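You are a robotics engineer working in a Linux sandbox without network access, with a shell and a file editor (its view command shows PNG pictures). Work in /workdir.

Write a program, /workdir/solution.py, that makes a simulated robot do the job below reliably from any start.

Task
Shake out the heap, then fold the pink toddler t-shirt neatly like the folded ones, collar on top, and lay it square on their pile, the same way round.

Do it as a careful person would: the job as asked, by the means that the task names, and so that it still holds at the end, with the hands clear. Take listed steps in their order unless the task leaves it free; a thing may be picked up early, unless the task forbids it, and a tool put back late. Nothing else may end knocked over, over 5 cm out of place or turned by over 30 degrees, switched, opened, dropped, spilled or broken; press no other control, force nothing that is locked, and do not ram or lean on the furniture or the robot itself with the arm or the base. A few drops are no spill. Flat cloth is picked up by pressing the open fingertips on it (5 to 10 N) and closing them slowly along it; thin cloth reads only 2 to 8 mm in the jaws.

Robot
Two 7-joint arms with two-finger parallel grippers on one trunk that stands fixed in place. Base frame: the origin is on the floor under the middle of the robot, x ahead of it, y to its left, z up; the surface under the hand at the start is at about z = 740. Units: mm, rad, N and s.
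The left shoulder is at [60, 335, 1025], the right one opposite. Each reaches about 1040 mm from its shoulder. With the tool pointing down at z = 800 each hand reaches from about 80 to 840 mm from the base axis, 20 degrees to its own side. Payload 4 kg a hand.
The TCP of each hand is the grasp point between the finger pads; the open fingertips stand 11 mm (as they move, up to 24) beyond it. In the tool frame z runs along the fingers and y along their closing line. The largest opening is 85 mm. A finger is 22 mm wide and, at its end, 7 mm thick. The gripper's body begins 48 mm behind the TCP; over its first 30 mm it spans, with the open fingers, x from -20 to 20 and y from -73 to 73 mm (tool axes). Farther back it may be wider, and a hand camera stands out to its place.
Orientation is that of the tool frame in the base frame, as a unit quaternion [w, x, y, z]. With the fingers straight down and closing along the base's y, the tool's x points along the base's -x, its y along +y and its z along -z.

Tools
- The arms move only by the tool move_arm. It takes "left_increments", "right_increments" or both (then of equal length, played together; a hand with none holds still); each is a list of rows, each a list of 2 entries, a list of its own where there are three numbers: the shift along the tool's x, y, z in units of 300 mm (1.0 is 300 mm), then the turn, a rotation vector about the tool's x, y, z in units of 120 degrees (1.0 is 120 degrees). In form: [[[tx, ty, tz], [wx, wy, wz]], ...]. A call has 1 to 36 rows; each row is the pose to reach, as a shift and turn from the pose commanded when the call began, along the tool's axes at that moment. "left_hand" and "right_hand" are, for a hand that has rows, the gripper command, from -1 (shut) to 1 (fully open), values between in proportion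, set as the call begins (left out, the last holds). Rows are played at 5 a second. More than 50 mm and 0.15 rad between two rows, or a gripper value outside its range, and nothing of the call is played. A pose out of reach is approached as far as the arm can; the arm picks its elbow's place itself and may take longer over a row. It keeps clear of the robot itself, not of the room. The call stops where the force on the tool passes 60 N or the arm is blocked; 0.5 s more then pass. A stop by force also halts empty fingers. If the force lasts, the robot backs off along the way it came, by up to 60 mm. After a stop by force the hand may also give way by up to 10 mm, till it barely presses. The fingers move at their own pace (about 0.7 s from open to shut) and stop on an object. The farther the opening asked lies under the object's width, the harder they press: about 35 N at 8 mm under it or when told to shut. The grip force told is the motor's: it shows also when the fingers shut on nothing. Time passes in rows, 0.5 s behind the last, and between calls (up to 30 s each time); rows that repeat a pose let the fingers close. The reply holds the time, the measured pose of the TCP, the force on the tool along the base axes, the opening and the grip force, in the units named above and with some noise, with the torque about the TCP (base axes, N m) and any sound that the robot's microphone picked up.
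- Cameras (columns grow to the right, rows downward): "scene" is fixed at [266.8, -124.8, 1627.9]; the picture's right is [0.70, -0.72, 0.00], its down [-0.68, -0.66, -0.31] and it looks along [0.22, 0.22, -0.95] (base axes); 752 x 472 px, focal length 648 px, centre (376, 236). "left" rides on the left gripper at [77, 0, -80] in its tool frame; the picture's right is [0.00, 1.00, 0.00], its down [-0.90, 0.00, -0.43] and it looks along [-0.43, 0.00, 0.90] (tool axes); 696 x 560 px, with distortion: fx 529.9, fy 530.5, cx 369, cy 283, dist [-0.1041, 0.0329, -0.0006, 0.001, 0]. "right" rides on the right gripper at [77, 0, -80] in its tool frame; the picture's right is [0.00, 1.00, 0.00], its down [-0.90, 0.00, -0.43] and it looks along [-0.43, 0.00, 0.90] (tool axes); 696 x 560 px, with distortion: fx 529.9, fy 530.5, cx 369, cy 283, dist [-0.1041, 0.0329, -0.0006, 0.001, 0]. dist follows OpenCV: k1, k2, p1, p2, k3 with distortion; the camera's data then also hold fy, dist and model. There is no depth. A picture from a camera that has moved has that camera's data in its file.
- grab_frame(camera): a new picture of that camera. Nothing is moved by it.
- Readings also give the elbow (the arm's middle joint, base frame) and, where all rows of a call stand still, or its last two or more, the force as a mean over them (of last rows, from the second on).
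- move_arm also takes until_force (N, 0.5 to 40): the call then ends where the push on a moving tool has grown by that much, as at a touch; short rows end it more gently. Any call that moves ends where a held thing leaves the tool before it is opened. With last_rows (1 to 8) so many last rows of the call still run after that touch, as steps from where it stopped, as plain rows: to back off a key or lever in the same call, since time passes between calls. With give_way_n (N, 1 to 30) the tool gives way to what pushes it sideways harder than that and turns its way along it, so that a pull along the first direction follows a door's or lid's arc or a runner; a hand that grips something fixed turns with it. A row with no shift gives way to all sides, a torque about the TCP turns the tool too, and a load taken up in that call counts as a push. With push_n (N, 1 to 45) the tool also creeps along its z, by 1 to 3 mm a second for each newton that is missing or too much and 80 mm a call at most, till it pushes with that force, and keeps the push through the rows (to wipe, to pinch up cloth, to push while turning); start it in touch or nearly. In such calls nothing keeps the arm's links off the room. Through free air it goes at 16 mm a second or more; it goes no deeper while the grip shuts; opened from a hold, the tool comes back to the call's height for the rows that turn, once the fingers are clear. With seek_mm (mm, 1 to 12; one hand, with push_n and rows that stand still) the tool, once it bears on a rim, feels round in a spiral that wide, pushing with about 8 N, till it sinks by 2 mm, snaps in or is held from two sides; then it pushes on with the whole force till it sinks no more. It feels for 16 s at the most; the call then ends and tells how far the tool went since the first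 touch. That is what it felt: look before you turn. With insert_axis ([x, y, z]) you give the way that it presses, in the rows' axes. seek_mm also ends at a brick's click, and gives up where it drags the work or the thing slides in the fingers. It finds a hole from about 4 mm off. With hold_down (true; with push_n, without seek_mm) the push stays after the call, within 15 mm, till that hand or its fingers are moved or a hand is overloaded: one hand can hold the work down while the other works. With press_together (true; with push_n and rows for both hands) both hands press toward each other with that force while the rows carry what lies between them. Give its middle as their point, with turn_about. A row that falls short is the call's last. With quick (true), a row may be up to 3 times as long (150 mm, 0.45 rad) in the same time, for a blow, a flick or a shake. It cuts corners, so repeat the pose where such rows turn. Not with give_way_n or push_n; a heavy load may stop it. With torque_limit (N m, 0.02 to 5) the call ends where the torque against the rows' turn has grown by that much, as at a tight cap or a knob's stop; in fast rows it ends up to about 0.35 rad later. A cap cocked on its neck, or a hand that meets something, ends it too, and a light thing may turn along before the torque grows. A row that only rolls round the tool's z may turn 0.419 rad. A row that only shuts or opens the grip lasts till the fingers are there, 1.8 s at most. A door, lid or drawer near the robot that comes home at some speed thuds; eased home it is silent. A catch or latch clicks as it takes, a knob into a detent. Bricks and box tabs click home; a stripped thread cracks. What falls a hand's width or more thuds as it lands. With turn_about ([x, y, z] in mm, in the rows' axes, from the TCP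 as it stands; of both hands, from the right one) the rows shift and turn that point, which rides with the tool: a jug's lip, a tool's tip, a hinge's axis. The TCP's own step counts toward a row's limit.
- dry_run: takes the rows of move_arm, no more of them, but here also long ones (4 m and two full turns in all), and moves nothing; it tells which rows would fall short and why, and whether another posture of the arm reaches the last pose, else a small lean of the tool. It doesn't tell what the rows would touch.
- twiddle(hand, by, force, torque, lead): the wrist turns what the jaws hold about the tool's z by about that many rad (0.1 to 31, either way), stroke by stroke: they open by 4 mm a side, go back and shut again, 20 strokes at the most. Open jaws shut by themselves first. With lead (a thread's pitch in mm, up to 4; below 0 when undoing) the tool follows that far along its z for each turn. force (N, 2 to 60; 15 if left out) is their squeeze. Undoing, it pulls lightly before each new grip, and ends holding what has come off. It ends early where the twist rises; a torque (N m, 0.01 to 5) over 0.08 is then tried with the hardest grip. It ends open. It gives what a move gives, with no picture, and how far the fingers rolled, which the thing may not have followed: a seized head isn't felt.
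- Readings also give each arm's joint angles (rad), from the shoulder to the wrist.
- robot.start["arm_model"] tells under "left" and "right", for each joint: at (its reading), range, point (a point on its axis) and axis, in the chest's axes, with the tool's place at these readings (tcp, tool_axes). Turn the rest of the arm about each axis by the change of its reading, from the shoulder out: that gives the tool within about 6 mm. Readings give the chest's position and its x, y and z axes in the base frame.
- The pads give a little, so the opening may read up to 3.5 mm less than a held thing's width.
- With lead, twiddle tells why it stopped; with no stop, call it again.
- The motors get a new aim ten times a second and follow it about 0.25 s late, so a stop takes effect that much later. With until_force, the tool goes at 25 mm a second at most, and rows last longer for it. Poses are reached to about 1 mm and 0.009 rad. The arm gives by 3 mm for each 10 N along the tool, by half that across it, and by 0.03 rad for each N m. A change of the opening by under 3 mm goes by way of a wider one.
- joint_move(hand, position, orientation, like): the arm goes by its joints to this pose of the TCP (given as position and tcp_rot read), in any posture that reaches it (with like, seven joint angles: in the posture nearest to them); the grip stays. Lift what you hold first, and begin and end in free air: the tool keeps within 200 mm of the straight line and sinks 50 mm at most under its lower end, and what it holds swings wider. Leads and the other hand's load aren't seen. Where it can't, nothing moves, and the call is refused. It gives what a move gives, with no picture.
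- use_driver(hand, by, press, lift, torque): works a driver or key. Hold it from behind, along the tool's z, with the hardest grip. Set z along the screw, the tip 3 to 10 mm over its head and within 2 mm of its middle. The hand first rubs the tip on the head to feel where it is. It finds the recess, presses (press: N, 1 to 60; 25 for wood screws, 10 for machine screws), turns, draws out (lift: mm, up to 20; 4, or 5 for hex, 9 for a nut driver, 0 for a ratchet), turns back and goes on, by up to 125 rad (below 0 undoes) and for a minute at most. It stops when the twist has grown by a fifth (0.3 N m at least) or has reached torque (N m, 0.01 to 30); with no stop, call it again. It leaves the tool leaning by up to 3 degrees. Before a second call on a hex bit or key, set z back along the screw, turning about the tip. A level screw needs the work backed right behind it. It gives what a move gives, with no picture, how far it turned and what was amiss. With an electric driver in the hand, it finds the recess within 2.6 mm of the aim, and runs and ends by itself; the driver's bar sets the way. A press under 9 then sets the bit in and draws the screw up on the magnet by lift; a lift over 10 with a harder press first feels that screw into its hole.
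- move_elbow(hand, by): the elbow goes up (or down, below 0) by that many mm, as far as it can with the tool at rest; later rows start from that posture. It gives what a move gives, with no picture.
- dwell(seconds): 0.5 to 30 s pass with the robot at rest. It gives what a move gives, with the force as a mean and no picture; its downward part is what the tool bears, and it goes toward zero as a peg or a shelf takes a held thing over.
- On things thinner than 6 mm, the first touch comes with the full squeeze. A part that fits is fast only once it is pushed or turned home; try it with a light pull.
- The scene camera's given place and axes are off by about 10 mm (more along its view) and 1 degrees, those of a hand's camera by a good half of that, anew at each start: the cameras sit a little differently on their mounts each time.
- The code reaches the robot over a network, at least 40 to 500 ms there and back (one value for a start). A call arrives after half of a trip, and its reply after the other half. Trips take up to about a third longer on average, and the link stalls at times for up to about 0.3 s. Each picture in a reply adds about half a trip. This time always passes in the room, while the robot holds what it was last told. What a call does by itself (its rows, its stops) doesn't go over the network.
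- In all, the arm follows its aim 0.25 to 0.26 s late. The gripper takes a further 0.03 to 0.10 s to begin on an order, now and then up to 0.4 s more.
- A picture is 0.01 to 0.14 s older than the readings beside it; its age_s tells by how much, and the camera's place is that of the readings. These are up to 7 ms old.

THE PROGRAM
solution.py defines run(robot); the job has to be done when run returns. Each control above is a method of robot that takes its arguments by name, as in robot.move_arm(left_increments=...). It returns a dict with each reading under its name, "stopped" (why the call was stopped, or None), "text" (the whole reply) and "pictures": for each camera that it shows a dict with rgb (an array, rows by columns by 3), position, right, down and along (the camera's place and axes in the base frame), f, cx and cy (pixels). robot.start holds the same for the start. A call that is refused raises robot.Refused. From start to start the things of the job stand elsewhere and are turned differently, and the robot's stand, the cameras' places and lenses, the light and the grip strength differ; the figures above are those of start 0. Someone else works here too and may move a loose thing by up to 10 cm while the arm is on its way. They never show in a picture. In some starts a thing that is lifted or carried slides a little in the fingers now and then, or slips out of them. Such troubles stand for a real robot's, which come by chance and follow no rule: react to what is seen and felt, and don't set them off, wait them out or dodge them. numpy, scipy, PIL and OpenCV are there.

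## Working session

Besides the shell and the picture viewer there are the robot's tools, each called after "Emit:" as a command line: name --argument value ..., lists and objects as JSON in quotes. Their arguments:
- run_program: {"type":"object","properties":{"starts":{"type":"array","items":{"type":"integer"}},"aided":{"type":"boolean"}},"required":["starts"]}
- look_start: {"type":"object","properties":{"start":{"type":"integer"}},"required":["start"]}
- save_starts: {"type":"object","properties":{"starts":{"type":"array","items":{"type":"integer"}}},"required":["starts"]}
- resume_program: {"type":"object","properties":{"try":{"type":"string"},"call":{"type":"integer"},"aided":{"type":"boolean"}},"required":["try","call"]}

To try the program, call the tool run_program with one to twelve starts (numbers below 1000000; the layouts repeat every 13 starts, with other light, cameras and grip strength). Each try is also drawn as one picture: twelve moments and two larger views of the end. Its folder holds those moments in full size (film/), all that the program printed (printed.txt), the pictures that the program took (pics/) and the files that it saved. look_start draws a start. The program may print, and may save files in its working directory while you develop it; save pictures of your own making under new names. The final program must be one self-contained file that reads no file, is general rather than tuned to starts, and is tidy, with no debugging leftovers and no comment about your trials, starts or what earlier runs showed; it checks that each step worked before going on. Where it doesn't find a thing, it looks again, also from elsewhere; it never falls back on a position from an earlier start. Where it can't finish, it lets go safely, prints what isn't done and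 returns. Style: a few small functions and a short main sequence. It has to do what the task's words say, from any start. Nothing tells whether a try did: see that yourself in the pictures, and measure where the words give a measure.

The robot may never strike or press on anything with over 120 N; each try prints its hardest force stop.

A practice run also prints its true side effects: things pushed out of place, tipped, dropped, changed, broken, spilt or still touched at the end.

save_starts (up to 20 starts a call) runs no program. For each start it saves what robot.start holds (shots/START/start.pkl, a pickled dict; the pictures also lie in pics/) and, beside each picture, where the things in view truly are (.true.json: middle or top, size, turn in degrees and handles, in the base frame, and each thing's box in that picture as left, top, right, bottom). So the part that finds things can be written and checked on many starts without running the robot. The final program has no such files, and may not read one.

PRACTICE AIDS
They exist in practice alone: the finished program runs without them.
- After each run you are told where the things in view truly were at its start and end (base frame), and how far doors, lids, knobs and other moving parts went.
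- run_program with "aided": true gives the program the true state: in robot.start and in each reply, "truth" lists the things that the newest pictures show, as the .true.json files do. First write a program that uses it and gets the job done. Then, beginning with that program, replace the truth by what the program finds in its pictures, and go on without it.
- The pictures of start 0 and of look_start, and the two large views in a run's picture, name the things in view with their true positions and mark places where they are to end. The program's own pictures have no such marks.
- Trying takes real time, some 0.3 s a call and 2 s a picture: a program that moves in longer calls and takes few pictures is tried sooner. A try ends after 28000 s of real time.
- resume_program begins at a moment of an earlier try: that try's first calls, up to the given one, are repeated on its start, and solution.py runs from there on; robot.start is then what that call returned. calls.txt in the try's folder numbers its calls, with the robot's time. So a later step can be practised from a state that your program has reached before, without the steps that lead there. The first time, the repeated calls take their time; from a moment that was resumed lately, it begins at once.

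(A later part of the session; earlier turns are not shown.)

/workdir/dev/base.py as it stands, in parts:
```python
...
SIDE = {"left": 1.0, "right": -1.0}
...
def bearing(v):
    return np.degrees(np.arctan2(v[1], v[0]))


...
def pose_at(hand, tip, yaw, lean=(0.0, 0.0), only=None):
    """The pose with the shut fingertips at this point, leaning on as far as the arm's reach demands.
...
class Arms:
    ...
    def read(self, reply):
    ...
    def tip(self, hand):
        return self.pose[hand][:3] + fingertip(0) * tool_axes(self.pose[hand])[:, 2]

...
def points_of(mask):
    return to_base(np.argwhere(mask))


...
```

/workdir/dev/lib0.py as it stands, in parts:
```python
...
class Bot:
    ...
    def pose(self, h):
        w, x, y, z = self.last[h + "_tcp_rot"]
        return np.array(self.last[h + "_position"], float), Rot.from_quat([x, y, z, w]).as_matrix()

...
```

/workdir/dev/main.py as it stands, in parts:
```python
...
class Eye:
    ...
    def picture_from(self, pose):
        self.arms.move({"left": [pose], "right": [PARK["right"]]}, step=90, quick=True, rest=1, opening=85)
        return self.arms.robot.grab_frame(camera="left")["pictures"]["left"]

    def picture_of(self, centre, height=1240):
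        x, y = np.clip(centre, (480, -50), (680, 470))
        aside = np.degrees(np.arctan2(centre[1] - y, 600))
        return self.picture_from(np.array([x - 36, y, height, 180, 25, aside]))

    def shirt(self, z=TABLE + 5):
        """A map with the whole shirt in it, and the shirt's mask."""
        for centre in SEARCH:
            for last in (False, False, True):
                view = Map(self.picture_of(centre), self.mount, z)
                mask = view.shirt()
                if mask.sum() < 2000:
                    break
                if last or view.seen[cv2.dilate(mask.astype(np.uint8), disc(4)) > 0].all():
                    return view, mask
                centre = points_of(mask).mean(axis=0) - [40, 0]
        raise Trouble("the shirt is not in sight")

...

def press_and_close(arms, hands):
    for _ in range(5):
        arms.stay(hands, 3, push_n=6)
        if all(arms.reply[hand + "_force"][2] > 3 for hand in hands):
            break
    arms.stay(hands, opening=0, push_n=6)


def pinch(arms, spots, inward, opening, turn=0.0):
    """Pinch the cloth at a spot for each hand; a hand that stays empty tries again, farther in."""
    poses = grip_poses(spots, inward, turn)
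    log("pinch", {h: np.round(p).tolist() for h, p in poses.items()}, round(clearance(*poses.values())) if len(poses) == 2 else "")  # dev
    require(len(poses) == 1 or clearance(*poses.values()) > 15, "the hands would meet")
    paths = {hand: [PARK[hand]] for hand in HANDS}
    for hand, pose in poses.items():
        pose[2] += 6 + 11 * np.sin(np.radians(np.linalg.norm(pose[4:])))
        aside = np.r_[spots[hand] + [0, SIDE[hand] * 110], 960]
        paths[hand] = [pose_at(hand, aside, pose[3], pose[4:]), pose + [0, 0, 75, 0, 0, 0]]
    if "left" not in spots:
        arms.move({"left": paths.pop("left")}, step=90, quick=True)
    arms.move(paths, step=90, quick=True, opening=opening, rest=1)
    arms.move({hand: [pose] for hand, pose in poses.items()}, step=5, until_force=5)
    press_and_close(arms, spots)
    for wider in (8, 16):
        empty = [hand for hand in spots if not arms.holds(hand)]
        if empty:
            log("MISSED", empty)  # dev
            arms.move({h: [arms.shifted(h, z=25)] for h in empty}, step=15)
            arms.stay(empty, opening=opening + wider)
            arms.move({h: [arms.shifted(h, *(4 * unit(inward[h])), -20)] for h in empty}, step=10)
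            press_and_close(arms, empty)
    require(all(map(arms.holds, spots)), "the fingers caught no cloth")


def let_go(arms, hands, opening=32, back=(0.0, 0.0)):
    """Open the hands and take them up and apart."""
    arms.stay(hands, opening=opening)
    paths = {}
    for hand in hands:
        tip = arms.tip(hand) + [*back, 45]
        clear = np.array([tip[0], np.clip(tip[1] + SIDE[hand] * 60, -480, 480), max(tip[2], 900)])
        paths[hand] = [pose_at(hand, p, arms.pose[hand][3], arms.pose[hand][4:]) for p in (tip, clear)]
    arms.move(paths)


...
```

```bash
cd /workdir && python - <<'E'
m=open('dev/main.py').read()
m=m.replace("np.clip(centre, (480, -50), (680, 470))","np.clip(centre, (520, -50), (680, 460))")
m=m.replace("centre = points_of(mask).mean(axis=0) - [40, 0]","centre = points_of(mask).mean(axis=0)")
m=m.replace('''def press_and_close''','''def aside(hand, point, by):
    """This place moved toward the hand's own side of the table."""
    return np.array([point[0], np.clip(point[1] + SIDE[hand] * by, -480, 380)])


def press_and_close''')
m=m.replace('''        aside = np.r_[spots[hand] + [0, SIDE[hand] * 110], 960]
        paths[hand] = [pose_at(hand, aside, pose[3], pose[4:]), pose + [0, 0, 75, 0, 0, 0]]''','''        above = pose_at(hand, np.r_[aside(hand, spots[hand], 110), 960], pose[3], pose[4:])
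        paths[hand] = [above, pose + [0, 0, 75, 0, 0, 0]]''')
m=m.replace('''        clear = np.array([tip[0], np.clip(tip[1] + SIDE[hand] * 60, -480, 480), max(tip[2], 900)])''','''        clear = np.r_[aside(hand, tip, 60), max(tip[2], 900)]''')
m=m.replace('''        aside = np.degrees(np.arctan2(centre[1] - y, 600))
        return self.picture_from(np.array([x - 36, y, height, 180, 25, aside]))''','''        return self.picture_from(np.array([x - 36, y, height, 180, 25, bearing((600, centre[1] - y))]))''')
open('dev/main.py','w').write(m)
E
cat dev/base.py dev/see.py dev/main.py dev/log.py > solution.py; python tmp/k.py | grep -v "^\."
```

```text
   ['carry', 'fold', 'fold_in_half'] gap 46 err 1 q7 2.7 ey 335 {'left': [449.0, -10.0, 788.0], 'right': [458.0, -133.0, 788.0]}
   ['stay', 'let_go', 'fold'] gap 46 err 0 q7 2.7 ey 335 {'left': [449.0, -10.0, 788.0], 'right': [458.0, -133.0, 788.0]}
   ['let_go', 'fold', 'fold_in_half'] gap 46 err 0 q7 2.7 ey 335 {'left': [449.0, 50.0, 924.0], 'right': [458.0, -193.0, 924.0]}
The shirt lies folded on the pile.
166.99999999999997
   ['pinch', 'fold', 'fold_in_half'] gap 49 err 1 q7 2.6 ey 335 {'left': [434.0, 2.0, 846.0], 'right': [433.0, -125.0, 846.0]}
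   ['pinch', 'fold', 'fold_in_half'] gap 49 err 0 q7 2.6 ey 335 {'left': [434.0, 2.0, 832.0], 'right': [433.0, -125.0, 832.0]}
   ['stay', 'press_and_close', 'pinch'] gap 49 err 0 q7 2.6 ey 335 {'left': [434.0, 2.0, 832.0], 'right': [433.0, -125.0, 832.0]}
   ['stay', 'press_and_close', 'pinch'] gap 49 err 0 q7 2.6 ey 335 {'left': [434.0, 2.0, 832.0], 'right': [433.0, -125.0, 832.0]}
   ['carry', 'fold', 'fold_in_half'] gap 49 err 0 q7 2.6 ey 335 {'left': [727.0, 7.0, 788.0], 'right': [733.0, -122.0, 788.0]}
The shirt lies folded on the pile.
172.79999999999998
   ['picture_from', 'picture_of'] gap 533 err 164 q7 3.0 ey 496 {'left': [528.0, 522.0, 1390.0], 'right': [469.0, -276.0, 915.0]}
   ['picture_from', 'picture_of'] gap 278 err 129 q7 2.7 ey 462 {'left': [484.0, -50.0, 1150.0], 'right': [500.0, -480.0, 1000.0]}
fetch
slips
```

Emit:
run_program --starts '[13,14,15,16,17,18,19,20,21,22,23,24]' --aided true

```text
start 13: the program ran to its end; ended at 399 s after 204 calls; force stops 0; side effects: none; picture: runs/010_start13/film.png
truly, at the start (base frame, mm): pink toddler t-shirt middle [502.0, -29.0, 759.0], its own corners (two of the hem, then the upper outer ends) [[484.0, -30.0, 741.0], [522.0, 65.0, 749.0], [499.0, 11.0, 750.0], [483.0, -128.0, 741.0]], the middle of its top edge [607.0, 26.0, 742.0], 32% lying open; folded toddler t-shirt middle [628.0, 321.0, 776.0], turned -103.0 degrees; folded toddler t-shirt middle [637.0, 315.0, 756.0], turned -106.0 degrees; shirt board middle [635.0, 325.0, 743.0], turned -104.0 degrees
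truly, at the end (base frame, mm): pink toddler t-shirt middle [631.0, 328.0, 799.0], its own corners (two of the hem, then the upper outer ends) [[716.0, 365.0, 798.0], [705.0, 280.0, 798.0], [636.0, 338.0, 802.0], [665.0, 350.0, 791.0]], the middle of its top edge [711.0, 302.0, 794.0], 28% lying open; folded toddler t-shirt middle [628.0, 321.0, 776.0], turned -103.0 degrees; folded toddler t-shirt middle [637.0, 315.0, 756.0], turned -106.0 degrees; shirt board middle [635.0, 325.0, 743.0], turned -104.0 degrees
The shirt lies folded on the pile.

start 14: the program ran to its end; ended at 532 s after 251 calls; force stops 1, the hardest at 84 N; side effects: none; picture: runs/010_start14/film.png
truly, at the start (base frame, mm): pink toddler t-shirt middle [514.0, -7.0, 761.0], its own corners (two of the hem, then the upper outer ends) [[596.0, -28.0, 743.0], [587.0, 50.0, 743.0], [515.0, 74.0, 741.0], [511.0, -87.0, 741.0]], the middle of its top edge [487.0, 37.0, 741.0], 25% lying open; folded toddler t-shirt middle [625.0, 374.0, 776.0], turned -65.0 degrees
truly, at the end (base frame, mm): pink toddler t-shirt middle [565.0, -81.0, 759.0], its own corners (two of the hem, then the upper outer ends) [[450.0, -222.0, 743.0], [632.0, -74.0, 746.0], [591.0, -124.0, 758.0], [524.0, -6.0, 741.0]], the middle of its top edge [559.0, -53.0, 747.0], 32% lying open; folded toddler t-shirt middle [625.0, 374.0, 776.0], turned -65.0 degrees; folded toddler t-shirt middle [630.0, 387.0, 756.0], turned -68.0 degrees; shirt board middle [627.0, 381.0, 743.0], turned -67.0 degrees
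While spreading: stopped in row 2 (right hand): the force on the tool passed its limit at 84 N (the readings are from after the stop); the commanded pose is now the measured one
While spreading: stopped in row 4 (right hand): the arm was blocked; the commanded pose is now the measured one
While spreading: stopped in row 10 (right hand): the arm was blocked; the commanded pose is now the measured one
While spreading: stopped in row 2 (right hand): the held thing left the tool; the commanded pose is now the measured one
While spreading: stopped in row 2 (right hand): the held thing left the tool; the commanded pose is now the measured one
While spreading: stopped in row 2 (right hand): the held thing left the tool; the commanded pose is now the measured one
While spreading: stopped in row 5 (right hand): the held thing left the tool; the commanded pose is now the measured one
While spreading: stopped in row 4 (right hand): the held thing left the tool; the commanded pose is now the measured one
While spreading: stopped in row 2 (right hand): the held thing left the tool; the commanded pose is now the measured one
While spreading: stopped in row 12 (left hand): the arm was blocked; the commanded pose is now the measured one
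While spreading: stopped in row 3 (right hand): the held thing left the tool; the commanded pose is now the measured one
While spreading: stopped in row 4 (right hand): the arm was blocked; the commanded pose is now the measured one
While spreading: stopped in row 3 (right hand): the held thing left the tool; the commanded pose is now the measured one
Trouble: the shirt would not lie flat
Not done: the shirt does not lie neatly folded on the pile.

start 15: the program ran to its end; ended at 340 s after 158 calls; force stops 0; side effects: none; picture: runs/010_start15/film.png
truly, at the start (base frame, mm): pink toddler t-shirt middle [527.0, -32.0, 761.0], its own corners (two of the hem, then the upper outer ends) [[443.0, -15.0, 743.0], [456.0, -92.0, 743.0], [528.0, -114.0, 741.0], [527.0, 48.0, 741.0]], the middle of its top edge [555.0, -76.0, 741.0], 25% lying open; folded toddler t-shirt middle [627.0, 361.0, 776.0], turned -57.0 degrees; folded toddler t-shirt middle [631.0, 368.0, 756.0], turned -60.0 degrees; shirt board middle [629.0, 368.0, 743.0], turned -59.0 degrees
truly, at the end (base frame, mm): pink toddler t-shirt middle [628.0, 359.0, 799.0], its own corners (two of the hem, then the upper outer ends) [[671.0, 433.0, 797.0], [706.0, 373.0, 797.0], [646.0, 365.0, 803.0], [641.0, 411.0, 794.0]], the middle of its top edge [695.0, 390.0, 793.0], 27% lying open; folded toddler t-shirt middle [627.0, 360.0, 776.0], turned -57.0 degrees; folded toddler t-shirt middle [631.0, 368.0, 756.0], turned -60.0 degrees; shirt board middle [629.0, 368.0, 743.0], turned -59.0 degrees
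The shirt lies folded on the pile.

start 16: the program ran to its end; ended at 606 s after 320 calls; force stops 0; side effects: none; picture: runs/010_start16/film.png
truly, at the start (base frame, mm): pink toddler t-shirt middle [500.0, -21.0, 759.0], its own corners (two of the hem, then the upper outer ends) [[483.0, -15.0, 741.0], [554.0, 57.0, 749.0], [513.0, 17.0, 750.0], [445.0, -105.0, 741.0]], the middle of its top edge [618.0, -11.0, 742.0], 32% lying open; folded toddler t-shirt middle [537.0, 327.0, 776.0], turned -62.0 degrees; folded toddler t-shirt middle [541.0, 337.0, 756.0], turned -64.0 degrees; shirt board middle [539.0, 334.0, 743.0], turned -63.0 degrees
truly, at the end (base frame, mm): pink toddler t-shirt middle [532.0, 338.0, 799.0], its own corners (two of the hem, then the upper outer ends) [[581.0, 430.0, 791.0], [622.0, 344.0, 795.0], [537.0, 379.0, 801.0], [547.0, 313.0, 792.0]], the middle of its top edge [607.0, 375.0, 792.0], 29% lying open; folded toddler t-shirt middle [537.0, 327.0, 776.0], turned -62.0 degrees; folded toddler t-shirt middle [541.0, 337.0, 756.0], turned -64.0 degrees
Trouble: the shirt is not square on the pile
Not done: the shirt does not lie neatly folded on the pile.

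start 17: the program ran to its end; ended at 304 s after 147 calls; force stops 0; side effects: none; picture: runs/010_start17/film.png
truly, at the start (base frame, mm): pink toddler t-shirt middle [518.0, -34.0, 761.0], its own corners (two of the hem, then the upper outer ends) [[461.0, 29.0, 743.0], [426.0, -41.0, 743.0], [472.0, -101.0, 741.0], [565.0, 31.0, 741.0]], the middle of its top edge [516.0, -86.0, 741.0], 25% lying open; folded toddler t-shirt middle [651.0, 356.0, 776.0], turned -103.0 degrees; folded toddler t-shirt middle [659.0, 350.0, 756.0], turned -105.0 degrees
truly, at the end (base frame, mm): pink toddler t-shirt middle [653.0, 358.0, 799.0], its own corners (two of the hem, then the upper outer ends) [[750.0, 375.0, 796.0], [720.0, 288.0, 797.0], [654.0, 370.0, 804.0], [636.0, 403.0, 795.0]], the middle of its top edge [722.0, 328.0, 792.0], 28% lying open; folded toddler t-shirt middle [651.0, 356.0, 776.0], turned -103.0 degrees; folded toddler t-shirt middle [659.0, 350.0, 756.0], turned -105.0 degrees; shirt board middle [657.0, 360.0, 743.0], turned -104.0 degrees
The shirt lies folded on the pile.

start 18: the program ran to its end; ended at 539 s after 268 calls; force stops 0; side effects: none; picture: runs/010_start18/film.png
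truly, at the start (base frame, mm): pink toddler t-shirt middle [530.0, -30.0, 761.0], its own corners (two of the hem, then the upper outer ends) [[445.0, -37.0, 743.0], [479.0, -107.0, 743.0], [555.0, -107.0, 741.0], [507.0, 47.0, 741.0]], the middle of its top edge [570.0, -64.0, 741.0], 24% lying open; folded toddler t-shirt middle [552.0, 304.0, 776.0], turned -70.0 degrees; folded toddler t-shirt middle [559.0, 316.0, 756.0], turned -72.0 degrees; shirt board middle [555.0, 311.0, 743.0], turned -71.0 degrees
truly, at the end (base frame, mm): pink toddler t-shirt middle [506.0, -61.0, 745.0], its own corners (two of the hem, then the upper outer ends) [[531.0, -90.0, 742.0], [420.0, -261.0, 743.0], [656.0, -177.0, 748.0], [447.0, 146.0, 744.0]], the middle of its top edge [612.0, 29.0, 742.0], 71% lying open; folded toddler t-shirt middle [552.0, 304.0, 776.0], turned -70.0 degrees; folded toddler t-shirt middle [559.0, 316.0, 756.0], turned -72.0 degrees; shirt board middle [555.0, 311.0, 743.0], turned -71.0 degrees
Trouble: the folded shirt is untidy
Trouble: the shirt would not lie flat
Not done: the shirt does not lie neatly folded on the pile.

start 19: the program ran to its end; ended at 534 s after 246 calls; force stops 0; side effects: none; picture: runs/010_start19/film.png
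truly, at the start (base frame, mm): pink toddler t-shirt middle [528.0, -38.0, 759.0], its own corners (two of the hem, then the upper outer ends) [[528.0, -57.0, 741.0], [436.0, -12.0, 749.0], [488.0, -38.0, 750.0], [625.0, -64.0, 741.0]], the middle of its top edge [480.0, 70.0, 742.0], 32% lying open; folded toddler t-shirt middle [660.0, 306.0, 776.0], turned -70.0 degrees; folded toddler t-shirt middle [666.0, 318.0, 756.0], turned -73.0 degrees; shirt board middle [663.0, 313.0, 743.0], turned -71.0 degrees
truly, at the end (base frame, mm): pink toddler t-shirt middle [500.0, -69.0, 749.0], its own corners (two of the hem, then the upper outer ends) [[565.0, -28.0, 759.0], [452.0, 115.0, 742.0], [633.0, 32.0, 742.0], [430.0, -258.0, 760.0]], the middle of its top edge [557.0, -165.0, 746.0], 52% lying open; folded toddler t-shirt middle [660.0, 306.0, 776.0], turned -70.0 degrees; folded toddler t-shirt middle [666.0, 318.0, 756.0], turned -73.0 degrees; shirt board middle [663.0, 313.0, 743.0], turned -71.0 degrees
Trouble: the cloth slipped out of the fingers
Trouble: the shirt would not lie flat
Not done: the shirt does not lie neatly folded on the pile.

start 20: the program ran to its end; ended at 333 s after 147 calls; force stops 0; side effects: none; picture: runs/010_start20/film.png
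truly, at the start (base frame, mm): pink toddler t-shirt middle [533.0, -15.0, 761.0], its own corners (two of the hem, then the upper outer ends) [[507.0, -96.0, 743.0], [584.0, -92.0, 743.0], [614.0, -22.0, 741.0], [453.0, -6.0, 741.0]], the middle of its top edge [579.0, 9.0, 741.0], 24% lying open; folded toddler t-shirt middle [598.0, 450.0, 776.0], turned -61.0 degrees; folded toddler t-shirt middle [602.0, 459.0, 756.0], turned -63.0 degrees; shirt board middle [600.0, 457.0, 743.0], turned -62.0 degrees
truly, at the end (base frame, mm): pink toddler t-shirt middle [593.0, 456.0, 799.0], its own corners (two of the hem, then the upper outer ends) [[625.0, 566.0, 782.0], [698.0, 455.0, 796.0], [589.0, 483.0, 807.0], [607.0, 445.0, 791.0]], the middle of its top edge [671.0, 490.0, 791.0], 30% lying open; folded toddler t-shirt middle [598.0, 450.0, 776.0], turned -61.0 degrees; folded toddler t-shirt middle [602.0, 459.0, 756.0], turned -63.0 degrees; shirt board middle [600.0, 457.0, 743.0], turned -62.0 degrees
The shirt lies folded on the pile.

start 21: the program ran to its end; ended at 533 s after 263 calls; force stops 0; side effects: none; picture: runs/010_start21/film.png
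truly, at the start (base frame, mm): pink toddler t-shirt middle [540.0, -17.0, 759.0], its own corners (two of the hem, then the upper outer ends) [[558.0, -22.0, 741.0], [491.0, -99.0, 749.0], [529.0, -56.0, 750.0], [590.0, 70.0, 741.0]], the middle of its top edge [423.0, -35.0, 742.0], 32% lying open; folded toddler t-shirt middle [522.0, 421.0, 776.0], turned -86.0 degrees; folded toddler t-shirt middle [532.0, 427.0, 756.0], turned -89.0 degrees; shirt board middle [527.0, 427.0, 743.0], turned -87.0 degrees
truly, at the end (base frame, mm): pink toddler t-shirt middle [593.0, -133.0, 745.0], its own corners (two of the hem, then the upper outer ends) [[460.0, -304.0, 748.0], [715.0, -316.0, 742.0], [728.0, -64.0, 741.0], [448.0, -37.0, 741.0]], the middle of its top edge [600.0, 25.0, 742.0], 93% lying open
Trouble: stopped in row 6 (left hand): the arm was blocked; the commanded pose is now the measured one
Trouble: the shirt would not lie flat
Not done: the shirt does not lie neatly folded on the pile.

start 22: the program ran to its end; ended at 540 s after 279 calls; force stops 0; side effects: none; picture: runs/010_start22/film.png
truly, at the start (base frame, mm): pink toddler t-shirt middle [506.0, -22.0, 761.0], its own corners (two of the hem, then the upper outer ends) [[552.0, 50.0, 743.0], [476.0, 66.0, 743.0], [430.0, 6.0, 741.0], [581.0, -51.0, 741.0]], the middle of its top edge [455.0, -33.0, 741.0], 25% lying open; folded toddler t-shirt middle [524.0, 349.0, 776.0], turned -69.0 degrees; folded toddler t-shirt middle [530.0, 361.0, 756.0], turned -71.0 degrees; shirt board middle [527.0, 356.0, 743.0], turned -70.0 degrees
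truly, at the end (base frame, mm): pink toddler t-shirt middle [530.0, 348.0, 798.0], its own corners (two of the hem, then the upper outer ends) [[576.0, 414.0, 794.0], [601.0, 340.0, 796.0], [537.0, 384.0, 801.0], [595.0, 343.0, 794.0]], the middle of its top edge [609.0, 362.0, 785.0], 28% lying open; folded toddler t-shirt middle [521.0, 348.0, 776.0], turned -69.0 degrees; shirt board middle [527.0, 356.0, 743.0], turned -70.0 degrees
Trouble: the first side lies crooked
The shirt lies folded on the pile.

start 23: the program ran to its end; ended at 363 s after 163 calls; force stops 0; side effects: none; picture: runs/010_start23/film.png
truly, at the start (base frame, mm): pink toddler t-shirt middle [500.0, -22.0, 759.0], its own corners (two of the hem, then the upper outer ends) [[483.0, -17.0, 741.0], [552.0, 58.0, 749.0], [512.0, 16.0, 750.0], [447.0, -108.0, 741.0]], the middle of its top edge [618.0, -8.0, 742.0], 32% lying open; folded toddler t-shirt middle [544.0, 453.0, 776.0], turned -84.0 degrees; folded toddler t-shirt middle [554.0, 460.0, 756.0], turned -86.0 degrees; shirt board middle [549.0, 458.0, 743.0], turned -85.0 degrees
truly, at the end (base frame, mm): pink toddler t-shirt middle [540.0, 458.0, 798.0], its own corners (two of the hem, then the upper outer ends) [[617.0, 544.0, 786.0], [639.0, 417.0, 795.0], [535.0, 469.0, 795.0], [550.0, 411.0, 795.0]], the middle of its top edge [627.0, 451.0, 792.0], 28% lying open; folded toddler t-shirt middle [544.0, 452.0, 776.0], turned -84.0 degrees; folded toddler t-shirt middle [554.0, 460.0, 756.0], turned -86.0 degrees; shirt board middle [549.0, 458.0, 743.0], turned -85.0 degrees
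The shirt lies folded on the pile.

start 24: the program ran to its end; ended at 542 s after 256 calls; force stops 0; side effects: none; picture: runs/010_start24/film.png
truly, at the start (base frame, mm): pink toddler t-shirt middle [510.0, -29.0, 761.0], its own corners (two of the hem, then the upper outer ends) [[507.0, 56.0, 743.0], [435.0, 25.0, 743.0], [431.0, -50.0, 741.0], [588.0, -10.0, 741.0]], the middle of its top edge [474.0, -67.0, 741.0], 25% lying open; folded toddler t-shirt middle [569.0, 343.0, 776.0], turned -63.0 degrees; folded toddler t-shirt middle [574.0, 354.0, 756.0], turned -66.0 degrees; shirt board middle [572.0, 349.0, 743.0], turned -64.0 degrees
truly, at the end (base frame, mm): pink toddler t-shirt middle [541.0, -183.0, 745.0], its own corners (two of the hem, then the upper outer ends) [[666.0, -354.0, 743.0], [419.0, -366.0, 746.0], [385.0, -85.0, 747.0], [716.0, -91.0, 745.0]], the middle of its top edge [533.0, -30.0, 742.0], 91% lying open
Trouble: the shirt is not square on the pile
Trouble: the shirt would not lie flat
Not done: the shirt does not lie neatly folded on the pile.
```

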